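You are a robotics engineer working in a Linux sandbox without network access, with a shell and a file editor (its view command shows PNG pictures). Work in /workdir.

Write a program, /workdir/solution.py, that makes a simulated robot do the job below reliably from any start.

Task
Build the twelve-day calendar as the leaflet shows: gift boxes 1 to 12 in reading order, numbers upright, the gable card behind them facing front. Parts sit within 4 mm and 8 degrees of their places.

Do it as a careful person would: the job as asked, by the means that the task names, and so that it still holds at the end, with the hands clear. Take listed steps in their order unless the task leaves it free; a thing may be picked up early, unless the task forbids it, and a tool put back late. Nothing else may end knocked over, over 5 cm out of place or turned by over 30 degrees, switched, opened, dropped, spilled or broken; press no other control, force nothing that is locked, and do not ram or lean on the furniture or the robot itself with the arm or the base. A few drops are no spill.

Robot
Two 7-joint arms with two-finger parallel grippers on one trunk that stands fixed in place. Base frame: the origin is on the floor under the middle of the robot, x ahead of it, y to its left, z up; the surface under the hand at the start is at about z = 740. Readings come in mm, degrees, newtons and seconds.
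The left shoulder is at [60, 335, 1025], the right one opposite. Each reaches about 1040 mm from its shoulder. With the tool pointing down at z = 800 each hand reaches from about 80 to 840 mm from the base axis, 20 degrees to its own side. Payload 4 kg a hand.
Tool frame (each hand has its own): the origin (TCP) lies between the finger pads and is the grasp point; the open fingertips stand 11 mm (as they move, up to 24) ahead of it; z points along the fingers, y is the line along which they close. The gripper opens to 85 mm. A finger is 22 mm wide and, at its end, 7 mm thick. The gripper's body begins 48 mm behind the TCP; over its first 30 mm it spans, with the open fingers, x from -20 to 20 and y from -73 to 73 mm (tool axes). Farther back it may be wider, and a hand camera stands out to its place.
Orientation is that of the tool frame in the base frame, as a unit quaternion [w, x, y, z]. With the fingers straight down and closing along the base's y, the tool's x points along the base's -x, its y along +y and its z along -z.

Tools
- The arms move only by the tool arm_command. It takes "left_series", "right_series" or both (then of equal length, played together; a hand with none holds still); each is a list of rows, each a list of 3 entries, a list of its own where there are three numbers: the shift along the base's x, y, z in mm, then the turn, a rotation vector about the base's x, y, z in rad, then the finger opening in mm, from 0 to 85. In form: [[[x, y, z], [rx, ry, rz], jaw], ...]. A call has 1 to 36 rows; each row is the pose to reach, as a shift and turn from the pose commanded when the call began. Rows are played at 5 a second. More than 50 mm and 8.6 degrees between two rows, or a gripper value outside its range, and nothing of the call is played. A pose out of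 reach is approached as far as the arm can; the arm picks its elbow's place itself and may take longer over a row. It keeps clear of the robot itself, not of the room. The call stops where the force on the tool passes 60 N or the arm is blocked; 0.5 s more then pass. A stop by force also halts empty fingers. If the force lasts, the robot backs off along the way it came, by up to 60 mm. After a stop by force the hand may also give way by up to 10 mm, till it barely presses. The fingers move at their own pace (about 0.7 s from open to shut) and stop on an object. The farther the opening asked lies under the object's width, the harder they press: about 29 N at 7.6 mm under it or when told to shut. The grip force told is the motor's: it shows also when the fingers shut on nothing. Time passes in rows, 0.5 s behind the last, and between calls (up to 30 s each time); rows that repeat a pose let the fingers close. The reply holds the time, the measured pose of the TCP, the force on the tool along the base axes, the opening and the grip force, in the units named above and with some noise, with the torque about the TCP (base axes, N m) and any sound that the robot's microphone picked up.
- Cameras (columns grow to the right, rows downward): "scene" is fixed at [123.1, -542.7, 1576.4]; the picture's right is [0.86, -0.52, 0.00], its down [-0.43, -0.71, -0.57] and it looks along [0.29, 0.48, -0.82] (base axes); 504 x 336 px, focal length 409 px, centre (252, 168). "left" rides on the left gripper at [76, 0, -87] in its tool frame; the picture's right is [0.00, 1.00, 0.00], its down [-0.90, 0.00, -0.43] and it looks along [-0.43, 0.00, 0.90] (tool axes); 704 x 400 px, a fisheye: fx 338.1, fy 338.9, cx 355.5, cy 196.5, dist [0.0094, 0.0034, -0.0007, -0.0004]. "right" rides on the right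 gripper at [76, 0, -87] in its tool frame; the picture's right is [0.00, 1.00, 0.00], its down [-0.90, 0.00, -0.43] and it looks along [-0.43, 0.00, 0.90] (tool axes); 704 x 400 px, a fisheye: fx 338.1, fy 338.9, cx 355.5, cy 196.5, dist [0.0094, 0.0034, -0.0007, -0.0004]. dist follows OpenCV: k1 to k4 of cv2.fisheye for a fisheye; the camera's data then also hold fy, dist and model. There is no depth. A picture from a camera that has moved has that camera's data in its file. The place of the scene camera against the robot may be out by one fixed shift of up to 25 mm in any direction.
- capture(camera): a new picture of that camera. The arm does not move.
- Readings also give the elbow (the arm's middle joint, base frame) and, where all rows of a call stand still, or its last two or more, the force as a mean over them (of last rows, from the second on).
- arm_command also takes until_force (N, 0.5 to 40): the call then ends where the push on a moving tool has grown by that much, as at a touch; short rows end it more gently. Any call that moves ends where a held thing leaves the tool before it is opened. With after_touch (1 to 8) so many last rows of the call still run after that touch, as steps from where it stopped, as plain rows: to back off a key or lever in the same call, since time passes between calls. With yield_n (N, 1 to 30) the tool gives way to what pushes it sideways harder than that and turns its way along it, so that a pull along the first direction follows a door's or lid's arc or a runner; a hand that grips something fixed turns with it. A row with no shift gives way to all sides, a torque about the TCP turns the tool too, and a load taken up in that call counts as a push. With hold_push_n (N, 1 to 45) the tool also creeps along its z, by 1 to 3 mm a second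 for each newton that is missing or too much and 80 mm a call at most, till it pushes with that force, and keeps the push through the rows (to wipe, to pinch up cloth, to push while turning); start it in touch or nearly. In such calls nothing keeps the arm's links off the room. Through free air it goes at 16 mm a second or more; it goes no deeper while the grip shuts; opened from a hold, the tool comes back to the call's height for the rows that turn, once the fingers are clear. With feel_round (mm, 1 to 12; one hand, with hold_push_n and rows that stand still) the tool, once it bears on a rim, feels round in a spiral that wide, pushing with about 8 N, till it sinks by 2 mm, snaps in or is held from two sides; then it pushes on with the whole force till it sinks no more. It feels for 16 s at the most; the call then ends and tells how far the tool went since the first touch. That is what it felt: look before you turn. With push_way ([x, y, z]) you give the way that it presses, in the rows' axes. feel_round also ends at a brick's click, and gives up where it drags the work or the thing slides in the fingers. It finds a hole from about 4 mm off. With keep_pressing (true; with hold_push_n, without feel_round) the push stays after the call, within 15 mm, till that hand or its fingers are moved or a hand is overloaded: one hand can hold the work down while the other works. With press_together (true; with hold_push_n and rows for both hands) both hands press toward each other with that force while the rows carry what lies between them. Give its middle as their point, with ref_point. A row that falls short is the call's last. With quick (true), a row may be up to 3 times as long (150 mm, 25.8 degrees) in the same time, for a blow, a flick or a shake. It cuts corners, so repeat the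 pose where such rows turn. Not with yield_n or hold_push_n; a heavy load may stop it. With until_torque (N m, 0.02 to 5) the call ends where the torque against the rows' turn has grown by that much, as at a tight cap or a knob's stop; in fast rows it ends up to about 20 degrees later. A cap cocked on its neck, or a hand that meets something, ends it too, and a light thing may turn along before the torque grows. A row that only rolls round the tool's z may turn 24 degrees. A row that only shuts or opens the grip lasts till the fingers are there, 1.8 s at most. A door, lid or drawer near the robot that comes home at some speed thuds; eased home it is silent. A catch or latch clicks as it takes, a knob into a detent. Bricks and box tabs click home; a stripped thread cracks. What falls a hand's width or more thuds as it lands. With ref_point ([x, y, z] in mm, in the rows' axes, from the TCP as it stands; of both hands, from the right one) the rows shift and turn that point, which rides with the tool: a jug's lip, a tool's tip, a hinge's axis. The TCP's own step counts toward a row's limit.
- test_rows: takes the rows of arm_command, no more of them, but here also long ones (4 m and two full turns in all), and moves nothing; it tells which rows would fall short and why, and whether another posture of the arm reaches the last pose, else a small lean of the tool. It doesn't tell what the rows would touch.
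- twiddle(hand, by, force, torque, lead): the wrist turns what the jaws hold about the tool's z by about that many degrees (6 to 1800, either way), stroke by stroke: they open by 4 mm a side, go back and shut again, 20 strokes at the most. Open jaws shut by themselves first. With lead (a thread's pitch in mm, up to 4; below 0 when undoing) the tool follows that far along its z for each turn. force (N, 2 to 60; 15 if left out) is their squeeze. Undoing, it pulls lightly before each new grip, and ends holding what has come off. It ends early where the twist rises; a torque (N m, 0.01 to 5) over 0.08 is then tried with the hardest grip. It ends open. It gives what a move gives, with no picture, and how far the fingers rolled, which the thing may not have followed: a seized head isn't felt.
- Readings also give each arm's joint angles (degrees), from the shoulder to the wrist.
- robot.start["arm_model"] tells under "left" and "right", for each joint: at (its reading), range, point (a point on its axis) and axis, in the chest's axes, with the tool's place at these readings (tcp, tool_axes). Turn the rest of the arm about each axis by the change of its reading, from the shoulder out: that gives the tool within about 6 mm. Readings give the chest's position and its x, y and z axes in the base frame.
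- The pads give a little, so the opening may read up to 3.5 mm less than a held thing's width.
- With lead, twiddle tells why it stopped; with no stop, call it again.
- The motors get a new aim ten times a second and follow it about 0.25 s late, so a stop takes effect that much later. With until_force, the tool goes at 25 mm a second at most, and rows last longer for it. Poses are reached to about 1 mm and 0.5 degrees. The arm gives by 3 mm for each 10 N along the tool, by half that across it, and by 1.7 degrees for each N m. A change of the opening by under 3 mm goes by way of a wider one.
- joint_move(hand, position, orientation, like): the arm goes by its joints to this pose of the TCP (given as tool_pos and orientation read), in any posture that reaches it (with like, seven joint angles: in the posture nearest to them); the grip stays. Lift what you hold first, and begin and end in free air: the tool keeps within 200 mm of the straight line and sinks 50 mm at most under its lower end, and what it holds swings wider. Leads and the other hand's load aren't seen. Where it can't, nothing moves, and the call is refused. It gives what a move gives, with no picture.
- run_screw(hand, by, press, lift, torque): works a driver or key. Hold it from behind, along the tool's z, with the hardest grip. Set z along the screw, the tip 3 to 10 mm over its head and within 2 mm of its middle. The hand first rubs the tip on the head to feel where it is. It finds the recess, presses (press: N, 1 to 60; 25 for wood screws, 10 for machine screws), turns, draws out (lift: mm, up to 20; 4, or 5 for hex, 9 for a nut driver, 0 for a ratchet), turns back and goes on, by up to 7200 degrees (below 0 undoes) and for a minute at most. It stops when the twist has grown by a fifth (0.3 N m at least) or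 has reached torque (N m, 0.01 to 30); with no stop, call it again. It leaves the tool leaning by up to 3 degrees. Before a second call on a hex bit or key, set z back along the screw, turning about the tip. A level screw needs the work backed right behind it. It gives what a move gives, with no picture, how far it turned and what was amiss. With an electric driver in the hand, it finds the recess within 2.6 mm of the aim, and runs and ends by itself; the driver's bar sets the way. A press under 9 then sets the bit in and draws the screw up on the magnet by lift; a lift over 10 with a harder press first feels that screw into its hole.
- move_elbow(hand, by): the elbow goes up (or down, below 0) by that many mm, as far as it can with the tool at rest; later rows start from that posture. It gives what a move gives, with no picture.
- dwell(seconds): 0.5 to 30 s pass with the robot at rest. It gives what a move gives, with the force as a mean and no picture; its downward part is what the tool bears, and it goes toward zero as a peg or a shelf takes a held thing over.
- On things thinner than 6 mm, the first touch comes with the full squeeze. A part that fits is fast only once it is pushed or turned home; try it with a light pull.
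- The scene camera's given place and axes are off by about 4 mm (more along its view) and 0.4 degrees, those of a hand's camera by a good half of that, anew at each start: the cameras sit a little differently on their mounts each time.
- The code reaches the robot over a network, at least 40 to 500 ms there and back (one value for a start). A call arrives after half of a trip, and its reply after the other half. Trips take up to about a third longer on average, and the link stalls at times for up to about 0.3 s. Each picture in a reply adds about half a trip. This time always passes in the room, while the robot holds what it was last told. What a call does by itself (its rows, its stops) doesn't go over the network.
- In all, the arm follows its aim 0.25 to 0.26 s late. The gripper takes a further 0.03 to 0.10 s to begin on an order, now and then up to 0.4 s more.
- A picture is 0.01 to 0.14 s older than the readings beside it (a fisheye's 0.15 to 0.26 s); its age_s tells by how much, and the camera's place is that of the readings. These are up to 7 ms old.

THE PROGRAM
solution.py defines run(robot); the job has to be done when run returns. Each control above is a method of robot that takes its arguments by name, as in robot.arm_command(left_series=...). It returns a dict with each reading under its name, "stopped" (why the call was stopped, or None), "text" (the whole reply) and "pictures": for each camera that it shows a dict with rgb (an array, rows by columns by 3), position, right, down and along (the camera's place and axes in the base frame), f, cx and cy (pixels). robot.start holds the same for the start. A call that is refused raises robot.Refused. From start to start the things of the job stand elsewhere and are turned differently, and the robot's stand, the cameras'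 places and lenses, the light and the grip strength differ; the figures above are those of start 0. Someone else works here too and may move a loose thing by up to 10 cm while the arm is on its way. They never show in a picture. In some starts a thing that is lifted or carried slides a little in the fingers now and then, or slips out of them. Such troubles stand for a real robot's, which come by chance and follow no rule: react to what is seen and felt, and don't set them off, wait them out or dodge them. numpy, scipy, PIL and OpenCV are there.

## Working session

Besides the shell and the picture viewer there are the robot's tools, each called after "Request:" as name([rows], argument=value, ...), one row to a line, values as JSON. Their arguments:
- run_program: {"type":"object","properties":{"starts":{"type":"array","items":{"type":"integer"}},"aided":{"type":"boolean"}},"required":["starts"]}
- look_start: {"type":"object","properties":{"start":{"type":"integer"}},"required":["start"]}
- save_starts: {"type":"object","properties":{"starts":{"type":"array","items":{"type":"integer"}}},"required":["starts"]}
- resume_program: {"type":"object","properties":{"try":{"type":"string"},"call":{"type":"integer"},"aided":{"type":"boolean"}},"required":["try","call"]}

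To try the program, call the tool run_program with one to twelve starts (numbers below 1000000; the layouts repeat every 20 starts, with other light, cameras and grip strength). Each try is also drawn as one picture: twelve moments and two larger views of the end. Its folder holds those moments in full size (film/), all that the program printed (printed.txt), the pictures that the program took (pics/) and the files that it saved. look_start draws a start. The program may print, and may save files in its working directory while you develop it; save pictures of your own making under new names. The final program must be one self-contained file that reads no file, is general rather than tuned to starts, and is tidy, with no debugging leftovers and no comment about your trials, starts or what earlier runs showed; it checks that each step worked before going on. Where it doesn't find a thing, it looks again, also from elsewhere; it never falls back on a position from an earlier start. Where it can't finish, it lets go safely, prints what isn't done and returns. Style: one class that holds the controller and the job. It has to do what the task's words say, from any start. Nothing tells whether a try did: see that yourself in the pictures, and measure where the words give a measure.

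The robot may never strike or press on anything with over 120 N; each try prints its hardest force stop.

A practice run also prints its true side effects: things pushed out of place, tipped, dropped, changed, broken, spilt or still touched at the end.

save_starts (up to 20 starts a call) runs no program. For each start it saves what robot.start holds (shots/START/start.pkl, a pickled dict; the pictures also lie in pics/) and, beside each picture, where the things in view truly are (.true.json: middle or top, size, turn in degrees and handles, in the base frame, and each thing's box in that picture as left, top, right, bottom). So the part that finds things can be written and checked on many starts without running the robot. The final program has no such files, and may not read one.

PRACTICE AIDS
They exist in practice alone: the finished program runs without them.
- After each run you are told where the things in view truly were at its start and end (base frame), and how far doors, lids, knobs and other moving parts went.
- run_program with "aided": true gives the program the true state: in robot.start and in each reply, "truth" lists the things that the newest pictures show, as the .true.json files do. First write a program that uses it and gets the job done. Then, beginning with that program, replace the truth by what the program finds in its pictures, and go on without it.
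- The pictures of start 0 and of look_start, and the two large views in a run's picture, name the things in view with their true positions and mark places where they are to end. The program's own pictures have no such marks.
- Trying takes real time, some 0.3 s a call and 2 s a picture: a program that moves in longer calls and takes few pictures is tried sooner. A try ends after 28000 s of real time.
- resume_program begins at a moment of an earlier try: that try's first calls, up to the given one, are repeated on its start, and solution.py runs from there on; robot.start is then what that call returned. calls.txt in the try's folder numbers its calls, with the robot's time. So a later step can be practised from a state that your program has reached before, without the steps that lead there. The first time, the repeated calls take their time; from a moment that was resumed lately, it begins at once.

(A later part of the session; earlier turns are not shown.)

Request:
run_program(starts=[24,25,26,27,28,29,30,31,38,44,47,52], aided=true)

```text
start 24: the program ran to its end; ended at 687 s after 345 calls; force stops 0; side effects: none; picture: runs/014_start24/film.png
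truly, at the start (base frame, mm): calendar frame middle [532.0, 9.0, 764.0], turned 164.0 degrees; long divider middle [517.0, 281.0, 773.0], turned -91.0 degrees; long divider middle [567.0, 281.0, 773.0], turned -91.0 degrees; short divider middle [367.0, 284.0, 773.0], turned -91.0 degrees; short divider middle [417.0, 283.0, 773.0], turned -91.0 degrees; short divider middle [467.0, 282.0, 773.0], turned -91.0 degrees; gable card middle [617.0, 280.0, 812.0], turned -91.0 degrees; gift box middle [600.0, -230.0, 769.0], turned -96.0 degrees; gift box middle [439.0, -308.0, 769.0], turned -91.0 degrees; gift box middle [369.0, -109.0, 769.0], turned 88.0 degrees; gift box middle [520.0, -229.0, 769.0], turned -92.0 degrees; gift box middle [356.0, -171.0, 769.0], turned -87.0 degrees; gift box middle [441.0, -148.0, 769.0], turned -93.0 degrees; gift box middle [599.0, -310.0, 769.0], turned -178.0 degrees; gift box middle [519.0, -309.0, 769.0], turned -94.0 degrees; gift box middle [440.0, -228.0, 769.0], turned -89.0 degrees
truly, at the end (base frame, mm): calendar frame middle [535.0, 8.0, 764.0], turned 164.0 degrees; long divider middle [530.0, -10.0, 767.0], turned 164.0 degrees; long divider middle [544.0, 37.0, 767.0], turned 164.0 degrees; short divider middle [490.0, 27.0, 767.0], turned -106.0 degrees; short divider middle [537.0, 13.0, 767.0], turned -106.0 degrees; short divider middle [584.0, 0.0, 767.0], turned -106.0 degrees; gable card middle [515.0, -67.0, 806.0], turned 164.0 degrees; gift box middle [594.0, -54.0, 775.0], turned 164.0 degrees; gift box middle [548.0, -41.0, 775.0], turned 164.0 degrees; gift box middle [500.0, -27.0, 775.0], turned 164.0 degrees; gift box middle [453.0, -13.0, 775.0], turned 164.0 degrees; gift box middle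 [608.0, -6.0, 775.0], turned 165.0 degrees; gift box middle [561.0, 7.0, 775.0], turned 165.0 degrees; gift box middle [513.0, 20.0, 775.0], turned 165.0 degrees; gift box middle [467.0, 33.0, 775.0], turned 164.0 degrees; gift box middle [621.0, 39.0, 775.0], turned 164.0 degrees
The calendar is built.

start 25: the program ran to its end; ended at 661 s after 337 calls; force stops 0; side effects: none; picture: runs/014_start25/film.png
truly, at the start (base frame, mm): calendar frame middle [583.0, -14.0, 764.0], turned -89.0 degrees; long divider middle [561.0, 241.0, 773.0], turned -89.0 degrees; long divider middle [611.0, 242.0, 773.0], turned -89.0 degrees; short divider middle [411.0, 237.0, 773.0], turned -89.0 degrees; short divider middle [461.0, 238.0, 773.0], turned -89.0 degrees; short divider middle [511.0, 240.0, 773.0], turned -89.0 degrees; gable card middle [661.0, 243.0, 812.0], turned -89.0 degrees; gift box middle [663.0, -267.0, 769.0], turned -94.0 degrees; gift box middle [505.0, -351.0, 769.0], turned -89.0 degrees; gift box middle [413.0, -78.0, 769.0], turned 6.0 degrees; gift box middle [567.0, -259.0, 769.0], turned -124.0 degrees; gift box middle [417.0, -218.0, 769.0], turned -85.0 degrees; gift box middle [501.0, -191.0, 769.0], turned -91.0 degrees; gift box middle [665.0, -347.0, 769.0], turned -176.0 degrees; gift box middle [585.0, -349.0, 769.0], turned -92.0 degrees; gift box middle [503.0, -271.0, 769.0], turned -87.0 degrees
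truly, at the end (base frame, mm): calendar frame middle [584.0, -15.0, 764.0], turned -89.0 degrees; long divider middle [603.0, -14.0, 767.0], turned -89.0 degrees; long divider middle [554.0, -15.0, 767.0], turned -89.0 degrees; short divider middle [580.0, -64.0, 767.0], turned -179.0 degrees; short divider middle [579.0, -15.0, 767.0], turned -179.0 degrees; short divider middle [578.0, 34.0, 767.0], turned -179.0 degrees; gable card middle [662.0, 242.0, 812.0], turned -88.0 degrees; gift box middle [627.0, 59.0, 775.0], turned -89.0 degrees; gift box middle [628.0, 11.0, 775.0], turned -89.0 degrees; gift box middle [629.0, -39.0, 775.0], turned -89.0 degrees; gift box middle [629.0, -87.0, 775.0], turned -89.0 degrees; gift box middle [576.0, 60.0, 775.0], turned -89.0 degrees; gift box middle [578.0, 10.0, 775.0], turned -89.0 degrees; gift box middle [579.0, -39.0, 775.0], turned -88.0 degrees; gift box middle [580.0, -87.0, 775.0], turned -89.0 degrees; gift box middle [527.0, 59.0, 775.0], turned -89.0 degrees
Stopped: the frame is not to be found. Not done: gable card

start 26: the program ran to its end; ended at 654 s after 336 calls; force stops 0; side effects: none; picture: runs/014_start26/film.png
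truly, at the start (base frame, mm): calendar frame middle [577.0, 68.0, 764.0], turned -91.0 degrees; long divider middle [567.0, 324.0, 773.0], turned -91.0 degrees; long divider middle [617.0, 322.0, 773.0], turned -91.0 degrees; short divider middle [417.0, 328.0, 773.0], turned -91.0 degrees; short divider middle [467.0, 326.0, 773.0], turned -91.0 degrees; short divider middle [517.0, 325.0, 773.0], turned -91.0 degrees; gable card middle [667.0, 321.0, 812.0], turned -91.0 degrees; gift box middle [644.0, -188.0, 769.0], turned -96.0 degrees; gift box middle [482.0, -264.0, 769.0], turned -91.0 degrees; gift box middle [402.0, -20.0, 769.0], turned 76.0 degrees; gift box middle [564.0, -186.0, 769.0], turned -92.0 degrees; gift box middle [401.0, -127.0, 769.0], turned -87.0 degrees; gift box middle [486.0, -104.0, 769.0], turned -93.0 degrees; gift box middle [642.0, -268.0, 769.0], turned -178.0 degrees; gift box middle [547.0, -253.0, 769.0], turned -54.0 degrees; gift box middle [484.0, -184.0, 769.0], turned -89.0 degrees
truly, at the end (base frame, mm): calendar frame middle [576.0, 67.0, 764.0], turned -91.0 degrees; long divider middle [594.0, 67.0, 767.0], turned -91.0 degrees; long divider middle [546.0, 68.0, 767.0], turned -91.0 degrees; short divider middle [569.0, 19.0, 767.0], turned 179.0 degrees; short divider middle [570.0, 68.0, 767.0], turned 179.0 degrees; short divider middle [571.0, 117.0, 767.0], turned 179.0 degrees; gable card middle [653.0, 67.0, 806.0], turned -91.0 degrees; gift box middle [619.0, 140.0, 775.0], turned -91.0 degrees; gift box middle [620.0, 91.0, 775.0], turned -90.0 degrees; gift box middle [619.0, 43.0, 775.0], turned -91.0 degrees; gift box middle [619.0, -6.0, 775.0], turned -91.0 degrees; gift box middle [570.0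, 141.0, 775.0], turned -91.0 degrees; gift box middle [570.0, 93.0, 775.0], turned -91.0 degrees; gift box middle [571.0, 43.0, 775.0], turned -91.0 degrees; gift box middle [569.0, -5.0, 775.0], turned -90.0 degrees; gift box middle [522.0, 143.0, 775.0], turned -91.0 degrees
The calendar is built.

start 27: the program ran to its end; ended at 647 s after 342 calls; force stops 0; side effects: none; picture: runs/014_start27/film.png
truly, at the start (base frame, mm): calendar frame middle [577.0, -85.0, 764.0], turned -88.0 degrees; long divider middle [552.0, 170.0, 773.0], turned -88.0 degrees; long divider middle [602.0, 171.0, 773.0], turned -88.0 degrees; short divider middle [402.0, 165.0, 773.0], turned -88.0 degrees; short divider middle [452.0, 166.0, 773.0], turned -88.0 degrees; short divider middle [502.0, 168.0, 773.0], turned -88.0 degrees; gable card middle [652.0, 173.0, 812.0], turned -88.0 degrees; gift box middle [659.0, -337.0, 769.0], turned -93.0 degrees; gift box middle [502.0, -422.0, 769.0], turned -88.0 degrees; gift box middle [407.0, -185.0, 769.0], turned -19.0 degrees; gift box middle [579.0, -340.0, 769.0], turned -89.0 degrees; gift box middle [412.0, -290.0, 769.0], turned -84.0 degrees; gift box middle [496.0, -262.0, 769.0], turned -90.0 degrees; gift box middle [662.0, -417.0, 769.0], turned -175.0 degrees; gift box middle [582.0, -420.0, 769.0], turned -91.0 degrees; gift box middle [510.0, -340.0, 769.0], turned 87.0 degrees
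truly, at the end (base frame, mm): calendar frame middle [576.0, -85.0, 764.0], turned -87.0 degrees; long divider middle [594.0, -84.0, 767.0], turned -87.0 degrees; long divider middle [545.0, -87.0, 767.0], turned -87.0 degrees; short divider middle [572.0, -135.0, 767.0], turned 3.0 degrees; short divider middle [570.0, -86.0, 767.0], turned 3.0 degrees; short divider middle [567.0, -36.0, 767.0], turned -177.0 degrees; gable card middle [653.0, -81.0, 806.0], turned -87.0 degrees; gift box middle [614.0, -11.0, 775.0], turned -87.0 degrees; gift box middle [618.0, -58.0, 775.0], turned -87.0 degrees; gift box middle [620.0, -108.0, 775.0], turned -87.0 degrees; gift box middle [622.0, -157.0, 775.0], turned -87.0 degrees; gift box middle [567.0, -12.0, 775.0], turned -87.0 degrees; gift box middle [568.0, -61.0, 775.0], turned -88.0 degrees; gift box middle [571.0, -110.0, 775.0], turned -86.0 degrees; gift box middle [573.0, -159.0, 775.0], turned -87.0 degrees; gift box middle [518.0, -14.0, 775.0], turned -87.0 degrees
The calendar is built.

start 28: the program ran to its end; ended at 656 s after 333 calls; force stops 0; side effects: none; picture: runs/014_start28/film.png
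truly, at the start (base frame, mm): calendar frame middle [622.0, 21.0, 764.0], turned -89.0 degrees; long divider middle [601.0, 276.0, 773.0], turned -89.0 degrees; long divider middle [651.0, 277.0, 773.0], turned -89.0 degrees; short divider middle [451.0, 273.0, 773.0], turned -89.0 degrees; short divider middle [501.0, 274.0, 773.0], turned -89.0 degrees; short divider middle [551.0, 275.0, 773.0], turned -89.0 degrees; gable card middle [701.0, 278.0, 812.0], turned -89.0 degrees; gift box middle [693.0, -237.0, 769.0], turned 154.0 degrees; gift box middle [543.0, -315.0, 769.0], turned -89.0 degrees; gift box middle [445.0, -107.0, 769.0], turned -170.0 degrees; gift box middle [621.0, -234.0, 769.0], turned -90.0 degrees; gift box middle [455.0, -182.0, 769.0], turned -85.0 degrees; gift box middle [540.0, -155.0, 769.0], turned -91.0 degrees; gift box middle [703.0, -312.0, 769.0], turned -176.0 degrees; gift box middle [608.0, -330.0, 769.0], turned -137.0 degrees; gift box middle [541.0, -235.0, 769.0], turned -87.0 degrees
truly, at the end (base frame, mm): calendar frame middle [623.0, 22.0, 764.0], turned -89.0 degrees; long divider middle [642.0, 22.0, 767.0], turned -89.0 degrees; long divider middle [593.0, 22.0, 767.0], turned -89.0 degrees; short divider middle [618.0, -28.0, 767.0], turned -179.0 degrees; short divider middle [618.0, 22.0, 767.0], turned -179.0 degrees; short divider middle [617.0, 71.0, 767.0], turned -179.0 degrees; gable card middle [701.0, 23.0, 806.0], turned -89.0 degrees; gift box middle [666.0, 96.0, 775.0], turned -89.0 degrees; gift box middle [665.0, 47.0, 775.0], turned -89.0 degrees; gift box middle [667.0, -2.0, 775.0], turned -90.0 degrees; gift box middle [667.0, -51.0, 775.0], turned -90.0 degrees; gift box middle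 [616.0, 95.0, 775.0], turned -90.0 degrees; gift box middle [617.0, 46.0, 775.0], turned -90.0 degrees; gift box middle [617.0, -2.0, 775.0], turned -89.0 degrees; gift box middle [618.0, -52.0, 775.0], turned -89.0 degrees; gift box middle [567.0, 95.0, 775.0], turned -89.0 degrees
The calendar is built.

start 29: the program ran to its end; ended at 691 s after 351 calls; force stops 0; side effects: none; picture: runs/014_start29/film.png
truly, at the start (base frame, mm): calendar frame middle [564.0, 58.0, 764.0], turned 2.0 degrees; long divider middle [546.0, 261.0, 773.0], turned -88.0 degrees; long divider middle [596.0, 262.0, 773.0], turned -88.0 degrees; short divider middle [396.0, 255.0, 773.0], turned -88.0 degrees; short divider middle [446.0, 257.0, 773.0], turned -88.0 degrees; short divider middle [496.0, 259.0, 773.0], turned -88.0 degrees; gable card middle [646.0, 264.0, 812.0], turned -88.0 degrees; gift box middle [654.0, -246.0, 769.0], turned -93.0 degrees; gift box middle [497.0, -332.0, 769.0], turned -88.0 degrees; gift box middle [391.0, -87.0, 769.0], turned -42.0 degrees; gift box middle [574.0, -249.0, 769.0], turned -89.0 degrees; gift box middle [407.0, -200.0, 769.0], turned -84.0 degrees; gift box middle [491.0, -172.0, 769.0], turned -90.0 degrees; gift box middle [657.0, -326.0, 769.0], turned -175.0 degrees; gift box middle [577.0, -329.0, 769.0], turned -91.0 degrees; gift box middle [494.0, -252.0, 769.0], turned -86.0 degrees
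truly, at the end (base frame, mm): calendar frame middle [567.0, 60.0, 764.0], turned 2.0 degrees; long divider middle [567.0, 78.0, 767.0], turned -178.0 degrees; long divider middle [568.0, 29.0, 767.0], turned -178.0 degrees; short divider middle [616.0, 56.0, 767.0], turned -88.0 degrees; short divider middle [568.0, 53.0, 767.0], turned -88.0 degrees; short divider middle [518.0, 52.0, 767.0], turned -88.0 degrees; gable card middle [565.0, 137.0, 806.0], turned 2.0 degrees; gift box middle [492.0, 100.0, 775.0], turned 2.0 degrees; gift box middle [540.0, 102.0, 775.0], turned 2.0 degrees; gift box middle [590.0, 104.0, 775.0], turned 2.0 degrees; gift box middle [639.0, 105.0, 775.0], turned 2.0 degrees; gift box middle [494.0, 51.0, 775.0], turned 2.0 degrees; gift box middle [543.0, 52.0, 775.0], turned 2.0 degrees; gift box middle [592.0, 55.0, 775.0], turned 2.0 degrees; gift box middle [640.0, 55.0, 775.0], turned 2.0 degrees; gift box middle [496.0, 3.0, 775.0], turned 3.0 degrees
The calendar is built.

start 30: the program ran to its end; ended at 661 s after 337 calls; force stops 0; side effects: none; picture: runs/014_start30/film.png
truly, at the start (base frame, mm): calendar frame middle [550.0, -69.0, 764.0], turned 0.0 degrees; long divider middle [497.0, 182.0, 773.0], turned -87.0 degrees; long divider middle [547.0, 184.0, 773.0], turned -87.0 degrees; short divider middle [348.0, 176.0, 773.0], turned -87.0 degrees; short divider middle [398.0, 178.0, 773.0], turned -87.0 degrees; short divider middle [448.0, 180.0, 773.0], turned -87.0 degrees; gable card middle [597.0, 187.0, 812.0], turned -87.0 degrees; gift box middle [610.0, -323.0, 769.0], turned -92.0 degrees; gift box middle [453.0, -410.0, 769.0], turned -87.0 degrees; gift box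 middle [356.0, -139.0, 769.0], turned 8.0 degrees; gift box middle [544.0, -327.0, 769.0], turned 9.0 degrees; gift box middle [363.0, -279.0, 769.0], turned -83.0 degrees; gift box middle [446.0, -250.0, 769.0], turned -89.0 degrees; gift box middle [613.0, -403.0, 769.0], turned -174.0 degrees; gift box middle [533.0, -407.0, 769.0], turned -90.0 degrees; gift box middle [466.0, -315.0, 769.0], turned 103.0 degrees
truly, at the end (base frame, mm): calendar frame middle [553.0, -66.0, 764.0], turned 1.0 degrees; long divider middle [553.0, -47.0, 767.0], turned -179.0 degrees; long divider middle [554.0, -96.0, 767.0], turned -179.0 degrees; short divider middle [602.0, -71.0, 767.0], turned -89.0 degrees; short divider middle [553.0, -72.0, 767.0], turned -89.0 degrees; short divider middle [504.0, -73.0, 767.0], turned -89.0 degrees; gable card middle [552.0, 12.0, 806.0], turned 1.0 degrees; gift box middle [479.0, -23.0, 775.0], turned 1.0 degrees; gift box middle [528.0, -23.0, 775.0], turned 1.0 degrees; gift box middle [577.0, -22.0, 775.0], turned 1.0 degrees; gift box middle [626.0, -21.0, 775.0], turned 1.0 degrees; gift box middle [481.0, -73.0, 775.0], turned 1.0 degrees; gift box middle [530.0, -71.0, 775.0], turned 0.0 degrees; gift box middle [578.0, -71.0, 775.0], turned 1.0 degrees; gift box middle [627.0, -70.0, 775.0], turned 1.0 degrees; gift box middle [481.0, -122.0, 775.0], turned 1.0 degrees
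The calendar is built.

start 31: the program ran to its end; ended at 653 s after 331 calls; force stops 0; side effects: none; picture: runs/014_start31/film.png
truly, at the start (base frame, mm): calendar frame middle [487.0, -54.0, 764.0], turned -85.0 degrees; long divider middle [451.0, 204.0, 773.0], turned -89.0 degrees; long divider middle [501.0, 205.0, 773.0], turned -89.0 degrees; short divider middle [301.0, 202.0, 773.0], turned -89.0 degrees; short divider middle [351.0, 203.0, 773.0], turned -89.0 degrees; short divider middle [401.0, 203.0, 773.0], turned -89.0 degrees; gable card middle [551.0, 205.0, 812.0], turned -89.0 degrees; gift box middle [548.0, -305.0, 769.0], turned -94.0 degrees; gift box middle [389.0, -387.0, 769.0], turned -89.0 degrees; gift box middle [305.0, -164.0, 769.0], turned 81.0 degrees; gift box middle [468.0, -306.0, 769.0], turned -90.0 degrees; gift box middle [303.0, -253.0, 769.0], turned -85.0 degrees; gift box middle [387.0, -227.0, 769.0], turned -91.0 degrees; gift box middle [568.0, -383.0, 769.0], turned 115.0 degrees; gift box middle [454.0, -370.0, 769.0], turned -111.0 degrees; gift box middle [388.0, -307.0, 769.0], turned -87.0 degrees
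truly, at the end (base frame, mm): calendar frame middle [487.0, -54.0, 764.0], turned -86.0 degrees; long divider middle [506.0, -53.0, 767.0], turned -86.0 degrees; long divider middle [457.0, -56.0, 767.0], turned -86.0 degrees; short divider middle [485.0, -104.0, 767.0], turned 4.0 degrees; short divider middle [482.0, -55.0, 767.0], turned -176.0 degrees; short divider middle [478.0, -5.0, 767.0], turned -176.0 degrees; gable card middle [565.0, -50.0, 806.0], turned -86.0 degrees; gift box middle [526.0, 23.0, 775.0], turned -86.0 degrees; gift box middle [527.0, -25.0, 775.0], turned -86.0 degrees; gift box middle [532.0, -76.0, 775.0], turned -86.0 degrees; gift box middle [534.0, -125.0, 775.0], turned -86.0 degrees; gift box middle [477.0, 20.0, 775.0], turned -87.0 degrees; gift box middle [480.0, -29.0, 775.0], turned -86.0 degrees; gift box middle [483.0, -79.0, 775.0], turned -88.0 degrees; gift box middle [486.0, -128.0, 775.0], turned -84.0 degrees; gift box middle [428.0, 16.0, 775.0], turned -86.0 degrees
The calendar is built.

start 38: the program ran to its end; ended at 604 s after 340 calls; force stops 0; side effects: none; picture: runs/014_start38/film.png
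truly, at the start (base frame, mm): calendar frame middle [536.0, 11.0, 764.0], turned -171.0 degrees; long divider middle [504.0, 234.0, 773.0], turned -89.0 degrees; long divider middle [553.0, 236.0, 773.0], turned -89.0 degrees; short divider middle [354.0, 231.0, 773.0], turned -89.0 degrees; short divider middle [404.0, 232.0, 773.0], turned -89.0 degrees; short divider middle [454.0, 233.0, 773.0], turned -89.0 degrees; gable card middle [603.0, 237.0, 812.0], turned -89.0 degrees; gift box middle [605.0, -273.0, 769.0], turned -94.0 degrees; gift box middle [447.0, -357.0, 769.0], turned -89.0 degrees; gift box middle [366.0, -155.0, 769.0], turned 89.0 degrees; gift box middle [535.0, -262.0, 769.0], turned -55.0 degrees; gift box middle [359.0, -224.0, 769.0], turned -85.0 degrees; gift box middle [444.0, -197.0, 769.0], turned -91.0 degrees; gift box middle [607.0, -353.0, 769.0], turned -176.0 degrees; gift box middle [527.0, -355.0, 769.0], turned -92.0 degrees; gift box middle [445.0, -277.0, 769.0], turned -87.0 degrees
truly, at the end (base frame, mm): calendar frame middle [538.0, 9.0, 764.0], turned -170.0 degrees; long divider middle [541.0, -9.0, 767.0], turned -170.0 degrees; long divider middle [533.0, 40.0, 767.0], turned -170.0 degrees; short divider middle [489.0, 7.0, 767.0], turned -80.0 degrees; short divider middle [537.0, 16.0, 767.0], turned -80.0 degrees; short divider middle [585.0, 24.0, 767.0], turned -80.0 degrees; gable card middle [551.0, -67.0, 806.0], turned -170.0 degrees; gift box middle [617.0, -20.0, 775.0], turned -170.0 degrees; gift box middle [570.0, -30.0, 775.0], turned -170.0 degrees; gift box middle [521.0, -37.0, 775.0], turned -170.0 degrees; gift box middle [473.0, -46.0, 775.0], turned -170.0 degrees; gift box middle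 [607.0, 28.0, 775.0], turned -170.0 degrees; gift box middle [560.0, 20.0, 775.0], turned -170.0 degrees; gift box middle [514.0, 12.0, 775.0], turned -170.0 degrees; gift box middle [463.0, 3.0, 775.0], turned -170.0 degrees; gift box middle [600.0, 77.0, 775.0], turned -170.0 degrees
The calendar is built.

start 44: the program ran to its end; ended at 356 s after 180 calls; force stops 0; side effects: none; picture: runs/014_start44/film.png
truly, at the start (base frame, mm): calendar frame middle [532.0, 9.0, 764.0], turned 164.0 degrees; long divider middle [517.0, 281.0, 773.0], turned -91.0 degrees; long divider middle [567.0, 281.0, 773.0], turned -91.0 degrees; short divider middle [367.0, 284.0, 773.0], turned -91.0 degrees; short divider middle [417.0, 283.0, 773.0], turned -91.0 degrees; short divider middle [467.0, 282.0, 773.0], turned -91.0 degrees; gable card middle [617.0, 280.0, 812.0], turned -91.0 degrees; gift box middle [600.0, -230.0, 769.0], turned -96.0 degrees; gift box middle [439.0, -308.0, 769.0], turned -91.0 degrees; gift box middle [369.0, -109.0, 769.0], turned 88.0 degrees; gift box middle [520.0, -229.0, 769.0], turned -92.0 degrees; gift box middle [356.0, -171.0, 769.0], turned -87.0 degrees; gift box middle [441.0, -148.0, 769.0], turned -93.0 degrees; gift box middle [599.0, -310.0, 769.0], turned -178.0 degrees; gift box middle [519.0, -309.0, 769.0], turned -94.0 degrees; gift box middle [440.0, -228.0, 769.0], turned -89.0 degrees
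truly, at the end (base frame, mm): calendar frame middle [534.0, 10.0, 764.0], turned 164.0 degrees; long divider middle [529.0, -8.0, 767.0], turned 164.0 degrees; long divider middle [542.0, 39.0, 767.0], turned 164.0 degrees; short divider middle [489.0, 29.0, 767.0], turned -106.0 degrees; short divider middle [535.0, 16.0, 767.0], turned -106.0 degrees; short divider middle [583.0, 2.0, 767.0], turned -106.0 degrees; gable card middle [618.0, 280.0, 812.0], turned -91.0 degrees; gift box middle [593.0, -51.0, 775.0], turned 164.0 degrees; gift box middle [516.0, -118.0, 767.0], turned 169.0 degrees; gift box middle [369.0, -109.0, 769.0], turned 88.0 degrees; gift box middle [520.0, -229.0, 769.0], turned -92.0 degrees; gift box middle [356.0, -171.0, 769.0], turned -87.0 degrees; gift box middle [441.0, -148.0, 769.0], turned -93.0 degrees; gift box middle [599.0, -310.0, 769.0], turned -178.0 degrees; gift box middle [519.0, -309.0, 769.0], turned -94.0 degrees; gift box middle [440.0, -228.0, 769.0], turned -89.0 degrees
Stopped: box 2 is not to be found. Not done: box 2, box 3, box 4, box 5, box 6, box 7, box 8, box 9, box 10, box 11, box 12, gable card

start 47: the program ran to its end; ended at 555 s after 320 calls; force stops 0; side effects: none; picture: runs/014_start47/film.png
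truly, at the start (base frame, mm): calendar frame middle [577.0, -85.0, 764.0], turned -88.0 degrees; long divider middle [552.0, 170.0, 773.0], turned -88.0 degrees; long divider middle [602.0, 171.0, 773.0], turned -88.0 degrees; short divider middle [402.0, 165.0, 773.0], turned -88.0 degrees; short divider middle [452.0, 166.0, 773.0], turned -88.0 degrees; short divider middle [502.0, 168.0, 773.0], turned -88.0 degrees; gable card middle [652.0, 173.0, 812.0], turned -88.0 degrees; gift box middle [659.0, -337.0, 769.0], turned -93.0 degrees; gift box middle [502.0, -422.0, 769.0], turned -88.0 degrees; gift box middle [407.0, -185.0, 769.0], turned -19.0 degrees; gift box middle [579.0, -340.0, 769.0], turned -89.0 degrees; gift box middle [412.0, -290.0, 769.0], turned -84.0 degrees; gift box middle [496.0, -262.0, 769.0], turned -90.0 degrees; gift box middle [662.0, -417.0, 769.0], turned -175.0 degrees; gift box middle [582.0, -420.0, 769.0], turned -91.0 degrees; gift box middle [510.0, -340.0, 769.0], turned 87.0 degrees
truly, at the end (base frame, mm): calendar frame middle [575.0, -83.0, 764.0], turned -88.0 degrees; long divider middle [594.0, -82.0, 767.0], turned -88.0 degrees; long divider middle [545.0, -84.0, 767.0], turned -88.0 degrees; short divider middle [571.0, -132.0, 767.0], turned 2.0 degrees; short divider middle [569.0, -83.0, 767.0], turned -178.0 degrees; short divider middle [568.0, -34.0, 767.0], turned -178.0 degrees; gable card middle [651.0, 173.0, 812.0], turned -88.0 degrees; gift box middle [615.0, -7.0, 775.0], turned -88.0 degrees; gift box middle [617.0, -57.0, 775.0], turned -88.0 degrees; gift box middle [619.0, -106.0, 775.0], turned -88.0 degrees; gift box middle [620.0, -155.0, 775.0], turned -88.0 degrees; gift box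 middle [567.0, -10.0, 775.0], turned -88.0 degrees; gift box middle [568.0, -59.0, 775.0], turned -88.0 degrees; gift box middle [570.0, -107.0, 775.0], turned -87.0 degrees; gift box middle [571.0, -156.0, 775.0], turned -88.0 degrees; gift box middle [518.0, -11.0, 775.0], turned -89.0 degrees
Stopped: the frame is not to be found. Not done: box 12, gable card

start 52: the program ran to its end; ended at 638 s after 353 calls; force stops 0; side effects: none; picture: runs/014_start52/film.png
truly, at the start (base frame, mm): calendar frame middle [581.0, 73.0, 764.0], turned -92.0 degrees; long divider middle [573.0, 328.0, 773.0], turned -92.0 degrees; long divider middle [623.0, 327.0, 773.0], turned -92.0 degrees; short divider middle [423.0, 333.0, 773.0], turned -92.0 degrees; short divider middle [473.0, 331.0, 773.0], turned -92.0 degrees; short divider middle [523.0, 330.0, 773.0], turned -92.0 degrees; gable card middle [672.0, 326.0, 812.0], turned -92.0 degrees; gift box middle [648.0, -184.0, 769.0], turned -97.0 degrees; gift box middle [473.0, -251.0, 769.0], turned 11.0 degrees; gift box middle [406.0, -9.0, 769.0], turned -11.0 degrees; gift box middle [568.0, -182.0, 769.0], turned -93.0 degrees; gift box middle [405.0, -122.0, 769.0], turned -88.0 degrees; gift box middle [471.0, -82.0, 769.0], turned -178.0 degrees; gift box middle [646.0, -264.0, 769.0], turned -179.0 degrees; gift box middle [566.0, -262.0, 769.0], turned -95.0 degrees; gift box middle [488.0, -180.0, 769.0], turned -90.0 degrees
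truly, at the end (base frame, mm): calendar frame middle [580.0, 75.0, 764.0], turned -92.0 degrees; long divider middle [598.0, 75.0, 767.0], turned -92.0 degrees; long divider middle [549.0, 76.0, 767.0], turned -92.0 degrees; short divider middle [572.0, 27.0, 767.0], turned 178.0 degrees; short divider middle [573.0, 75.0, 767.0], turned 178.0 degrees; short divider middle [576.0, 124.0, 767.0], turned 178.0 degrees; gable card middle [656.0, 72.0, 806.0], turned -92.0 degrees; gift box middle [626.0, 148.0, 775.0], turned -92.0 degrees; gift box middle [625.0, 97.0, 775.0], turned -92.0 degrees; gift box middle [623.0, 48.0, 775.0], turned -92.0 degrees; gift box middle [619.0, 1.0, 775.0], turned -92.0 degrees; gift box middle [575.0, 149.0, 775.0], turned -92.0 degrees; gift box middle [574.0, 101.0, 775.0], turned -91.0 degrees; gift box middle [573.0, 51.0, 775.0], turned -91.0 degrees; gift box middle [570.0, 1.0, 775.0], turned -93.0 degrees; gift box middle [527.0, 152.0, 775.0], turned -92.0 degrees
Not seen in place: box 6
```

```bash
cd /workdir; python3 dev/odd.py runs/014_*; for s in 25 47; do echo == $s; tail -22 runs/014_start$s/out.txt | cut -c1-220; done
```

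```text
== 014_start24 real time 1570 s
   #260 524s search_box 10
   #310 615s track_frame FAILED frame_in_place
   #310 615s overlook_frame right
== 014_start25 real time 1586 s
   #115 263s search_box 1
   #322 629s track_frame FAILED frame_in_place
   #322 629s overlook_frame left
== 014_start26 real time 1504 s
   #54 119s T held long divider in hand [68.5 -0.5 -33.5] in frame [0.5 -28.0 65.0] yaw -1.00 tilt 5 frame err [-0.1 1.4 -0.4]
   #92 210s lower put_plate (-5 10) 9.00
   #93 215s spiral (9.00 -3 1) [-0.3 -0.0 8.9 -0.0 0.1 0.4] F [0.5 -0.3 0.1] 100T [-3.0 -0.1 0.0] STOP
   #129 292s lower enter_cell (-2.00 4) 2.27
== 014_start27 real time 1507 s
   #135 290s pick_box 2 right [0.0 0.0] [448.5 -411.3 792.0 -84.7 0.0 0.0] NONE
   #138 293s pick_box 2 right [0.0 0.0] [423.9 -405.9 792.0 -84.8 0.0 0.0] NONE
   #335 632s lower press (-5 9) -2.19
== 014_start28 real time 1479 s
   #115 262s search_box 1
   #130 295s lower enter_cell (-2.00 4) 2.57
   #194 408s lower enter_cell (-2.00 4) 2.52
   #328 647s lower press (-5 9) -1.87
== 014_start29 real time 1527 s
   #302 587s search_box 12
   #312 608s pick_box 12 right [180.0 0.0] [650.9 -166.0 792.0 -92.5 0.0 0.0] NONE
== 014_start30 real time 1521 s
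   #64 146s fit_outline measure_racked [0.4 -0.1 0.0 -0.0 0.0 0.0] 0.42
   #151 328s L ((gable card (602.00 187.00 812.00) -88.00 5))
   #154 332s L ((gable card (602.00 187.00 812.00) -88.00 5))
   #167 355s L ((gable card (602.00 187.00 812.00) -88.00 5))
   #170 359s L ((gable card (602.00 187.00 812.00) -88.00 5))
   #179 378s lower enter_cell (-2.00 4) 2.40
   #183 382s L ((gable card (602.00 187.00 812.00) -88.00 5))
   #186 387s L ((gable card (602.00 187.00 812.00) -88.00 5))
   #199 410s L ((gable card (602.00 187.00 812.00) -88.00 5))
   #202 418s L ((gable card (602.00 187.00 812.00) -88.00 5))
   #205 421s L ((gable card (602.00 187.00 812.00) -88.00 5))
   #218 444s L ((gable card (602.00 187.00 812.00) -88.00 5))
   #221 449s L ((gable card (602.00 187.00 812.00) -88.00 5))
   #234 473s L ((gable card (602.00 187.00 812.00) -88.00 5))
   #237 478s L ((gable card (602.00 187.00 812.00) -88.00 5))
   #250 501s L ((gable card (602.00 187.00 812.00) -88.00 5))
   #253 506s L ((gable card (602.00 187.00 812.00) -88.00 5))
   #266 530s L ((gable card (602.00 187.00 812.00) -88.00 5))
   #269 535s L ((gable card (602.00 187.00 812.00) -88.00 5))
   #282 556s L ((gable card (602.00 187.00 812.00) -88.00 5))
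   #285 560s L ((gable card (602.00 187.00 812.00) -88.00 5))
   #298 582s L ((gable card (602.00 187.00 812.00) -88.00 5))
   #301 585s L ((gable card (602.00 187.00 812.00) -88.00 5))
   #314 608s L ((gable card (602.00 187.00 812.00) -88.00 5))
   #318 616s L ((gable card (602.00 187.00 812.00) -88.00 5))
   #318 616s fit_outline measure_racked [-1.3 1.2 0.0 -0.4 0.0 0.0] 0.39
   #326 630s fit_outline aim_plate [3.4 0.0 0.0 0.3 0.0 0.0] 0.98
== 014_start31 real time 1487 s
   #36 82s T held long divider in hand [24.9 -0.5 -26.6] in frame [1.7 18.9 68.0] yaw 0.00 tilt 3 frame err [0.4 0.7 -0.3]
== 014_start38 real time 1531 s
   #144 285s lower enter_cell (-2.00 4) 2.39
   #260 464s search_box 10
== 014_start44 real time 837 s
   #36 76s T held long divider in hand [23.6 0.5 -27.7] in frame [-0.4 19.6 69.0] yaw 0.00 tilt 3 frame err [0.3 0.6 0.1]
    !! #88 arm_command stopped in row 2 (left hand): the held thing left the tool [[417.5, 281.5, 828.6], [319.0, -379.6, 1032.8]]
   #89 183s fit_outline measure_racked [0.2 3.6 0.0 -0.2 0.0 0.0] 0.37
   #100 210s lower put_plate (-5 10) 4.20
    !! #148 arm_command stopped in row 14 (right hand): the held thing left the tool [[319.7, 469.8, 1030.6], [531.3, -74.4, 868.9]]
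   #149 300s search_box 2
   #153 307s L ((gift box (516.00 -118.00 767.00) 169.00 90))
   #156 314s L ((gift box (516.00 -118.00 767.00) 169.00 90))
   #159 321s L ((gift box (516.00 -118.00 767.00) 169.00 90))
   #162 326s L ((gift box (516.00 -118.00 767.00) 169.00 90))
   #165 332s L ((gift box (516.00 -118.00 767.00) 169.00 90))
   #168 337s L ((gift box (516.00 -118.00 767.00) 169.00 90))
   #171 342s L ((gift box (516.00 -118.00 767.00) 169.00 90))
   #174 347s L ((gift box (516.00 -118.00 767.00) 169.00 90))
   #177 351s L ((gift box (516.00 -118.00 767.00) 169.00 90))
   #179 354s L ((gift box (516.00 -118.00 767.00) 169.00 90))
== 014_start47 real time 1401 s
   #304 526s track_frame FAILED frame_in_place
   #304 526s overlook_frame right
== 014_start52 real time 1571 s
   #289 537s pick_box 11 right [0.0 0.0] [570.4 -101.7 792.0 -90.9 0.0 0.0] NONE
   #292 540s pick_box 11 right [0.0 0.0] [515.2 -58.3 792.0 -88.0 0.0 0.0] NONE
   #351 633s inspect (box 6)
== 25
#294 582s set_box 12
#300 591s   pick_box 12 right [0.0 0.0] [661.4 -187.2 792.0 -93.3 0.0 0.0] [0.7 0.0 -10.1 0.0 0.0 0.0]
#303 594s       T held gift box in hand [-0.8 49.4 -92.4] in frame [71.9 -5.3 29.0] yaw 0.00 tilt 0 frame err [-0.7 0.9 0.1]
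#303 594s   fit_outline see_held_box [-0.1 -0.0 0.2 -0.1 0.0 0.0] 1.00
#303 594s   fit_outline track_frame [-0.2 -0.1 0.0 0.0 0.0 0.0] 0.96
#305 601s   spiral (33.00 24.00 1.20) [0.4 1.4 24.0 -0.1 -0.1 -0.1] F [-0.3 0.4 0.2] 100T [-3.1 -3.9 -1.0] 
#306 603s   lower enter_cell (13.92 4) 13.73
#310 607s   fit_outline track_frame [0.0 0.2 0.0 -0.0 0.0 0.0] 0.97
#310 607s   fit_outline see_box_at [0.5 0.1 0.0 0.0 0.0 0.0] 0.93
#310 607s set_plate 5 [0.0 77.5 6.0 0.0 0.0 0.0]
#314 615s   fit_outline measure_racked [0.5 0.6 0.0 -0.0 0.0 0.0] 0.89
#322 629s       T held gable card in hand [4.2 0.7 -49.8] in frame [0.4 79.0 120.0] yaw 0.00 tilt 0 frame err [-0.8 1.0 0.1]
#322 629s   fit_outline aim_plate [-0.4 0.6 0.0 -0.2 0.0 0.0] 1.00
#322 629s   fit_outline track_frame [-0.2 1.0 0.0 0.1 0.0 0.0] 0.82
#322 629s   track_frame FAILED frame_in_place
#322 629s overlook_frame left
#324 633s       T held gable card in hand [4.2 0.5 -49.4] in frame [0.2 14.0 193.0] yaw 89.00 tilt 2 frame err [-0.8 1.0 0.1]
#326 636s       T held gable card in hand [3.7 0.2 -49.2] in frame [-120.7 17.1 194.0] yaw 89.00 tilt 2 frame err [-0.8 1.0 0.1]
#328 639s       T held gable card in hand [3.7 0.1 -49.2] in frame [109.1 3.1 193.0] yaw 89.00 tilt 2 frame err [-0.8 1.0 0.1]
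#330 642s       T held gable card in hand [3.9 0.4 -49.7] in frame [-3.9 -107.9 193.0] yaw 89.00 tilt 2 frame err [-0.8 1.0 0.1]
#333 653s   lower put_back (-3 5) 0.11
real time 1586 s
== 47
#279 493s set_box 11
#285 502s   pick_box 11 right [0.0 0.0] [576.1 -259.3 792.0 -87.2 0.0 0.0] [-0.1 0.0 -10.6 0.0 0.0 0.0]
#288 504s       T held long divider in hand [-23.5 24.0 -100.8] in frame [-0.0 -30.0 21.0] yaw 0.00 tilt 0 frame err [-0.1 -0.4 -0.2]
#288 504s   fit_outline see_held_box [0.5 0.0 -0.6 0.1 -0.6 -0.0] 1.00
#288 504s   fit_outline track_frame [-1.2 0.7 0.0 0.0 0.0 0.0] 0.96
#290 511s   spiral (33.00 24.00 1.20) [0.8 -0.5 23.8 0.3 0.2 -0.1] F [0.8 0.1 -0.6] 100T [0.1 2.0 -2.0] 
#291 512s   lower enter_cell (15.40 4) 15.50
#295 516s   fit_outline track_frame [0.6 -0.2 0.0 -0.0 0.0 0.0] 0.87
#295 516s   fit_outline see_box_at [-0.3 0.1 0.0 0.0 0.0 0.0] 1.00
#295 516s set_box 12
#301 524s   pick_box 12 right [0.0 0.0] [655.9 -256.6 792.0 -93.4 0.0 0.0] [0.4 0.0 -12.1 0.0 0.0 0.0]
#304 526s       T held gift box in hand [0.3 48.4 -95.7] in frame [72.8 -6.5 29.0] yaw 0.00 tilt 0 frame err [-0.7 0.2 -0.1]
#304 526s   fit_outline see_held_box [-0.4 -0.0 0.5 0.1 0.2 0.0] 1.01
#304 526s   fit_outline track_frame [2.6 0.2 0.0 0.0 0.0 0.0] 0.79
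#304 526s   track_frame FAILED frame_in_place
#304 526s overlook_frame right
#307 530s       T held gift box in hand [45.9 24.3 -209.3] in frame [23.8 -5.8 29.0] yaw 1.00 tilt 0 frame err [-0.7 0.2 -0.1]
#309 532s       T held gift box in hand [-0.4 45.7 -215.7] in frame [-74.6 42.6 29.0] yaw 0.00 tilt 0 frame err [-0.7 0.2 -0.1]
#311 535s       T held gift box in hand [43.1 -46.7 -210.3] in frame [72.8 -6.5 29.0] yaw 0.00 tilt 0 frame err [-0.7 0.2 -0.1]
#313 538s       T held gift box in hand [-24.7 -70.3 -219.5] in frame [-73.9 -54.5 29.0] yaw -1.00 tilt 0 frame err [-0.7 0.2 -0.1]
#316 549s   lower put_back (-3 5) 0.10
real time 1401 s
```

```bash
cd /workdir/dev && cat t12.py; cat mont.py; cat t14.py; grep -n "#3[0-9][0-9] " ../runs/014_start52/out.txt | tail -30 | cut -c1-200; sed -n '/#310/,/#316/p' ../runs/014_start24/out.txt | cut -c1-200
```

```text
from off import *
Calendar.note=lambda s,*a:None
ims=[]
for a in sys.argv[1:]:
    run,n=a.split(':')
    c,get,L=logged(run); v=get(n); e=L[n]
    im=img(v); draw(c,v,im,e['frame'],FRAME.corners)
    fr=[t for t in e['truth'] if 'frame' in t['name']]
    if fr: draw(c,v,im,pose(*fr[0]['centre'][:2],MAT_Z,fr[0]['yaw']),FRAME.corners,(255,255,0))
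    cv2.putText(im,a,(5,390),0,.6,(0,255,255),2)
    ims.append(im)
mont(ims,'/workdir/view/m.png',2,1,.7)
import sys, cv2, numpy as np
def mont(files, out, cols=2, scale=1.0, gamma=1.0, crop=None):
    ims=[]
    for f in files:
        im = cv2.imread(f) if isinstance(f,str) else f
        if crop: im = im[crop[1]:crop[3], crop[0]:crop[2]]
        if gamma!=1: im=(255*(im/255.)**gamma).astype(np.uint8)
        if scale!=1: im=cv2.resize(im,None,fx=scale,fy=scale,interpolation=cv2.INTER_CUBIC if scale>1 else cv2.INTER_AREA)
        ims.append(im)
    H=max(i.shape[0] for i in ims); W=max(i.shape[1] for i in ims)
    ims=[cv2.copyMakeBorder(i,0,H-i.shape[0],0,W-i.shape[1],cv2.BORDER_CONSTANT) for i in ims]
    while len(ims)%cols: ims.append(np.zeros_like(ims[0]))
    cv2.imwrite(out,np.vstack([np.hstack(ims[i:i+cols]) for i in range(0,len(ims),cols)]))
from off import *
import re
rng=np.random.default_rng(0)
last=[None]
def note(s,*a): last[0]=a
Calendar.note=note
allr=[]
for run in sys.argv[1:]:
    c,get,L=logged(run)
    lines=open(f'/workdir/runs/{run}/out.txt').read().split('\n')
    for l in lines:
        m=re.match(r'#(\d+) \d+s frame \[',l)
        if not m: continue
        n='p%03d'%int(m[1]); e=L[n]; T=e['truth']
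        fr=[t for t in T if 'frame' in t['name']]
        if not fr or fr[0]['tilt']>1: continue
        F=pose(*fr[0]['centre'][:2],MAT_Z,fr[0]['yaw'])
        res=[]
        for trial in range(3):
            v=get(n); c.walls={(0,0),(0,4),(1,0),(1,3)}; c.seated=set(); c.boxes={}
            for t in T:
                p=placed(np.linalg.inv(F),t['centre'])
                if abs(p[0])>110 or abs(p[1])>90:continue
                if 'long' in t['name'] and p[2]<24: c.walls.add((1,2 if p[1]>0 else 1))
                if 'short' in t['name'] and p[2]<24: c.walls.add((0,int(round(p[0]/49))+2))
                if 'divider' in t['name'] and p[2]>40: c.hide(v,placed(pose(*t['centre'],t['yaw'])@pose(z=-15),PLATE[t['name'].split()[0]].corners))
                if 'card' in t['name']: c.hide(v,placed(pose(*t['centre'],t['yaw'])@pose(z=-54),PLATE['card'].corners))
            for k,w in e['boxes'].items():
                if c.over(F,w[:3,3],100,90): c.seated.add(k); c.boxes[k]=w
            if 30<e['last'][v.hand+'_grip_width']<46: c.hide(v,placed(v.tool@pose(z=-10.8),BOX_CORNERS))
            elif 55<e['last'][v.hand+'_grip_width']: c.hide(v,placed(v.tool@pose(z=-70.8),BOX_CORNERS*[1,1,.35]),2)
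            c.frame=F@pose(*(rng.uniform(-1.5,1.5,2)*(trial>0)),0,rng.uniform(-.4,.4)*(trial>0))
            ok=c.track_frame(v); res.append(np.r_[offset(F,c.frame)[[0,1,3]],ok,last[0][2],last[0][3]])
        res=np.array(res); allr.append(res[0])
        if not res[:,3].all() or np.ptp(res[:,:2],axis=0).max()>.5 or np.abs(res[0,:2]).max()>1.6 or res[0,4:6].min()<20: print(run,n,res[0],np.ptp(res[:,:3],axis=0),res[:,3].sum())
allr=np.array(allr); print(len(allr),allr[:,:3].mean(0),allr[:,:3].std(0),np.percentile(allr[:,4:6]/np.maximum(allr[:,6:8],1),[2,10,50],axis=0))
167:#345 627s   fit_outline inspect [1.0 -0.3 -1.5 0.0 0.0 0.0] 1.00
168:#345 627s   fit_outline see_box_at [-0.7 -0.2 0.0 -0.9 0.0 0.0] 1.00
169:#345 627s   fit_outline see_box_at [1.4 0.3 0.0 0.1 0.0 0.0] 1.00
170:#345 627s   fit_outline see_box_at [1.2 0.1 0.0 -0.1 0.0 0.0] 1.00
171:#345 627s   fit_outline see_box_at [-0.0 -1.7 0.0 -0.2 0.0 0.0] 1.00
172:#345 627s   fit_outline see_box_at [-4.0 -5.1 0.0 -0.4 0.0 0.0] 0.47
173:#345 627s   see_box_at UNSEEN 5 0.20
174:#345 627s   fit_outline see_box_at [-1.0 -1.9 0.0 0.8 0.0 0.0] 0.60
175:#345 627s   see_box_at UNSEEN 6 0.11
176:#345 627s   fit_outline see_box_at [0.6 0.6 0.0 -0.5 0.0 0.0] 0.79
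177:#345 627s   fit_outline see_box_at [1.3 -1.4 0.0 -1.4 0.0 0.0] 1.00
178:#345 627s   fit_outline see_box_at [-1.3 -0.8 0.0 0.4 0.0 0.0] 1.00
179:#345 627s   fit_outline see_box_at [1.4 -1.6 0.0 0.2 0.0 0.0] 1.00
180:#345 627s   fit_outline see_box_at [0.7 -0.0 0.0 -2.0 0.0 0.0] 1.00
181:#345 627s   fit_outline see_box_at [1.2 1.4 0.0 -1.1 0.0 0.0] 0.93
182:#345 627s   fit_outline track_frame [0.3 -0.3 0.0 0.0 0.0 0.0] 0.72
183:#347 629s   fit_outline inspect [1.5 -0.3 -1.1 0.2 0.0 0.0] 1.00
184:#347 629s   fit_outline see_box_at [0.3 -1.5 0.0 -0.8 0.0 0.0] 0.83
185:#347 629s   fit_outline see_box_at [-0.4 -2.1 0.0 0.8 0.0 0.0] 0.85
186:#347 629s   see_box_at UNSEEN 6 0.07
187:#347 629s   fit_outline track_frame [0.4 -0.2 0.0 -0.0 0.0 0.0] 0.76
188:#349 631s   fit_outline inspect [-0.0 -0.0 -0.1 0.2 0.0 0.0] 0.83
189:#349 631s   fit_outline see_box_at [-0.9 -1.6 0.0 2.6 0.0 0.0] 0.36
190:#349 631s   see_box_at UNSEEN 6 0.05
191:#349 631s   fit_outline track_frame [-0.4 0.6 0.0 0.0 0.0 0.0] 0.84
192:#351 633s   fit_outline inspect [0.8 -0.2 -1.3 -0.0 0.0 0.0] 1.00
193:#351 633s   fit_outline see_box_at [-0.8 -2.1 0.0 0.6 0.0 0.0] 0.79
194:#351 633s   see_box_at UNSEEN 6 0.20
195:#351 633s   fit_outline track_frame [-0.3 -0.4 0.0 0.0 0.0 0.0] 0.63
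196:#351 633s   inspect (box 6)
#310 615s       T held gift box in hand [-0.8 49.7 -95.6] in frame [72.3 -5.3 29.0] yaw 0.00 tilt 0 frame err [0.0 -0.5 0.3]
#310 615s   fit_outline see_held_box [0.4 -0.0 -0.5 0.0 -0.5 -0.0] 1.00
#310 615s   fit_outline track_frame [-0.9 1.4 0.0 0.0 0.0 0.0] 0.72
#310 615s   track_frame FAILED frame_in_place
#310 615s overlook_frame right
#313 619s       T held gift box in hand [14.6 2.2 -214.2] in frame [-25.3 -6.2 29.0] yaw 1.00 tilt 0 frame err [0.0 -0.5 0.3]
#313 619s   fit_outline find_frame [2.0 4.5 0.0 -0.8 0.0 0.0] 0.84
#313 619s   fit_outline track_frame [0.0 -0.0 0.0 -0.0 0.0 0.0] 0.95
#315 621s       T held gift box in hand [-1.8 48.5 -92.8] in frame [72.3 -5.3 29.0] yaw 0.00 tilt 0 frame err [0.2 -0.1 0.2]
#315 621s   fit_outline see_held_box [-0.0 -0.0 0.0 0.2 0.0 0.0] 1.00
#315 621s   fit_outline track_frame [-1.4 0.6 0.0 0.0 0.0 0.0] 0.82
#317 628s   spiral (33.00 24.00 1.20) [0.5 -0.2 24.3 0.1 0.2 -0.4] F [-0.9 0.2 -0.2] 100T [-3.7 2.1 -1.0] 
#318 630s   lower enter_cell (14.92 4) 14.65
#322 634s   fit_outline track_frame [1.4 -0.1 0.0 0.1 0.0 0.0] 0.84
#322 634s   fit_outline see_box_at [-0.2 0.5 0.0 -0.5 0.0 0.0] 1.00
#322 634s set_plate 5 [0.0 77.5 6.0 0.0 0.0 0.0]
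#326 642s   fit_outline measure_racked [-0.5 0.4 0.0 0.1 0.0 0.0] 0.89
#334 657s       T held gable card in hand [0.5 -0.5 -50.2] in frame [0.8 77.2 119.0] yaw 1.00 tilt 0 frame err [0.1 0.4 0.3]
#334 657s   fit_outline aim_plate [1.7 -1.4 0.0 -0.1 0.0 0.0] 1.00
#334 657s   fit_outline track_frame [-0.5 -1.5 0.0 0.2 0.0 0.0] 0.96
#335 666s   spiral (36.00 22.00 2) [0.2 0.3 21.7 -0.2 -0.2 0.0] F [-1.0 -0.7 -1.5] 100T [-3.2 0.2 -3.0] 
#336 668s   lower put_plate (-5 10) -0.10
#340 677s   lower press (-5 9) -1.00
#343 682s   fit_outline inspect [0.3 -0.1 -0.3 -0.2 0.0 0.0] 1.00
#343 682s   fit_outline see_box_at [1.2 -0.1 0.0 -0.3 0.0 0.0] 1.00
#343 682s   fit_outline see_box_at [0.5 0.1 0.0 -0.6 0.0 0.0] 1.00
#343 682s   fit_outline see_box_at [1.0 -0.9 0.0 -0.2 0.0 0.0] 1.00
#343 682s   fit_outline see_box_at [1.7 -1.5 0.0 -0.5 0.0 0.0] 0.97
#343 682s   fit_outline see_box_at [0.8 -1.0 0.0 0.0 0.0 0.0] 1.00
#343 682s   fit_outline see_box_at [0.6 -0.2 0.0 0.3 0.0 0.0] 1.00
#343 682s   fit_outline see_box_at [1.2 -0.1 0.0 0.1 0.0 0.0] 1.00
#343 682s   fit_outline see_box_at [0.3 -0.3 0.0 -0.8 0.0 0.0] 1.00
#343 682s   fit_outline see_box_at [0.6 1.6 0.0 -0.5 0.0 0.0] 1.00
#343 682s   fit_outline see_box_at [1.0 0.3 0.0 0.6 0.0 0.0] 1.00
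#343 682s   fit_outline see_box_at [0.1 0.4 0.0 -0.6 0.0 0.0] 0.95
#343 682s   fit_outline see_box_at [0.2 0.5 0.0 -0.5 0.0 0.0] 1.00
#343 682s   inspect ()
real time 1570 s
```

```bash
cd /workdir/dev && python3 t12.py 014_start25:p322 014_start25:p324 014_start47:p304 014_start47:p307 014_start52:p345 014_start52:p351
```

```text
(no output)
```

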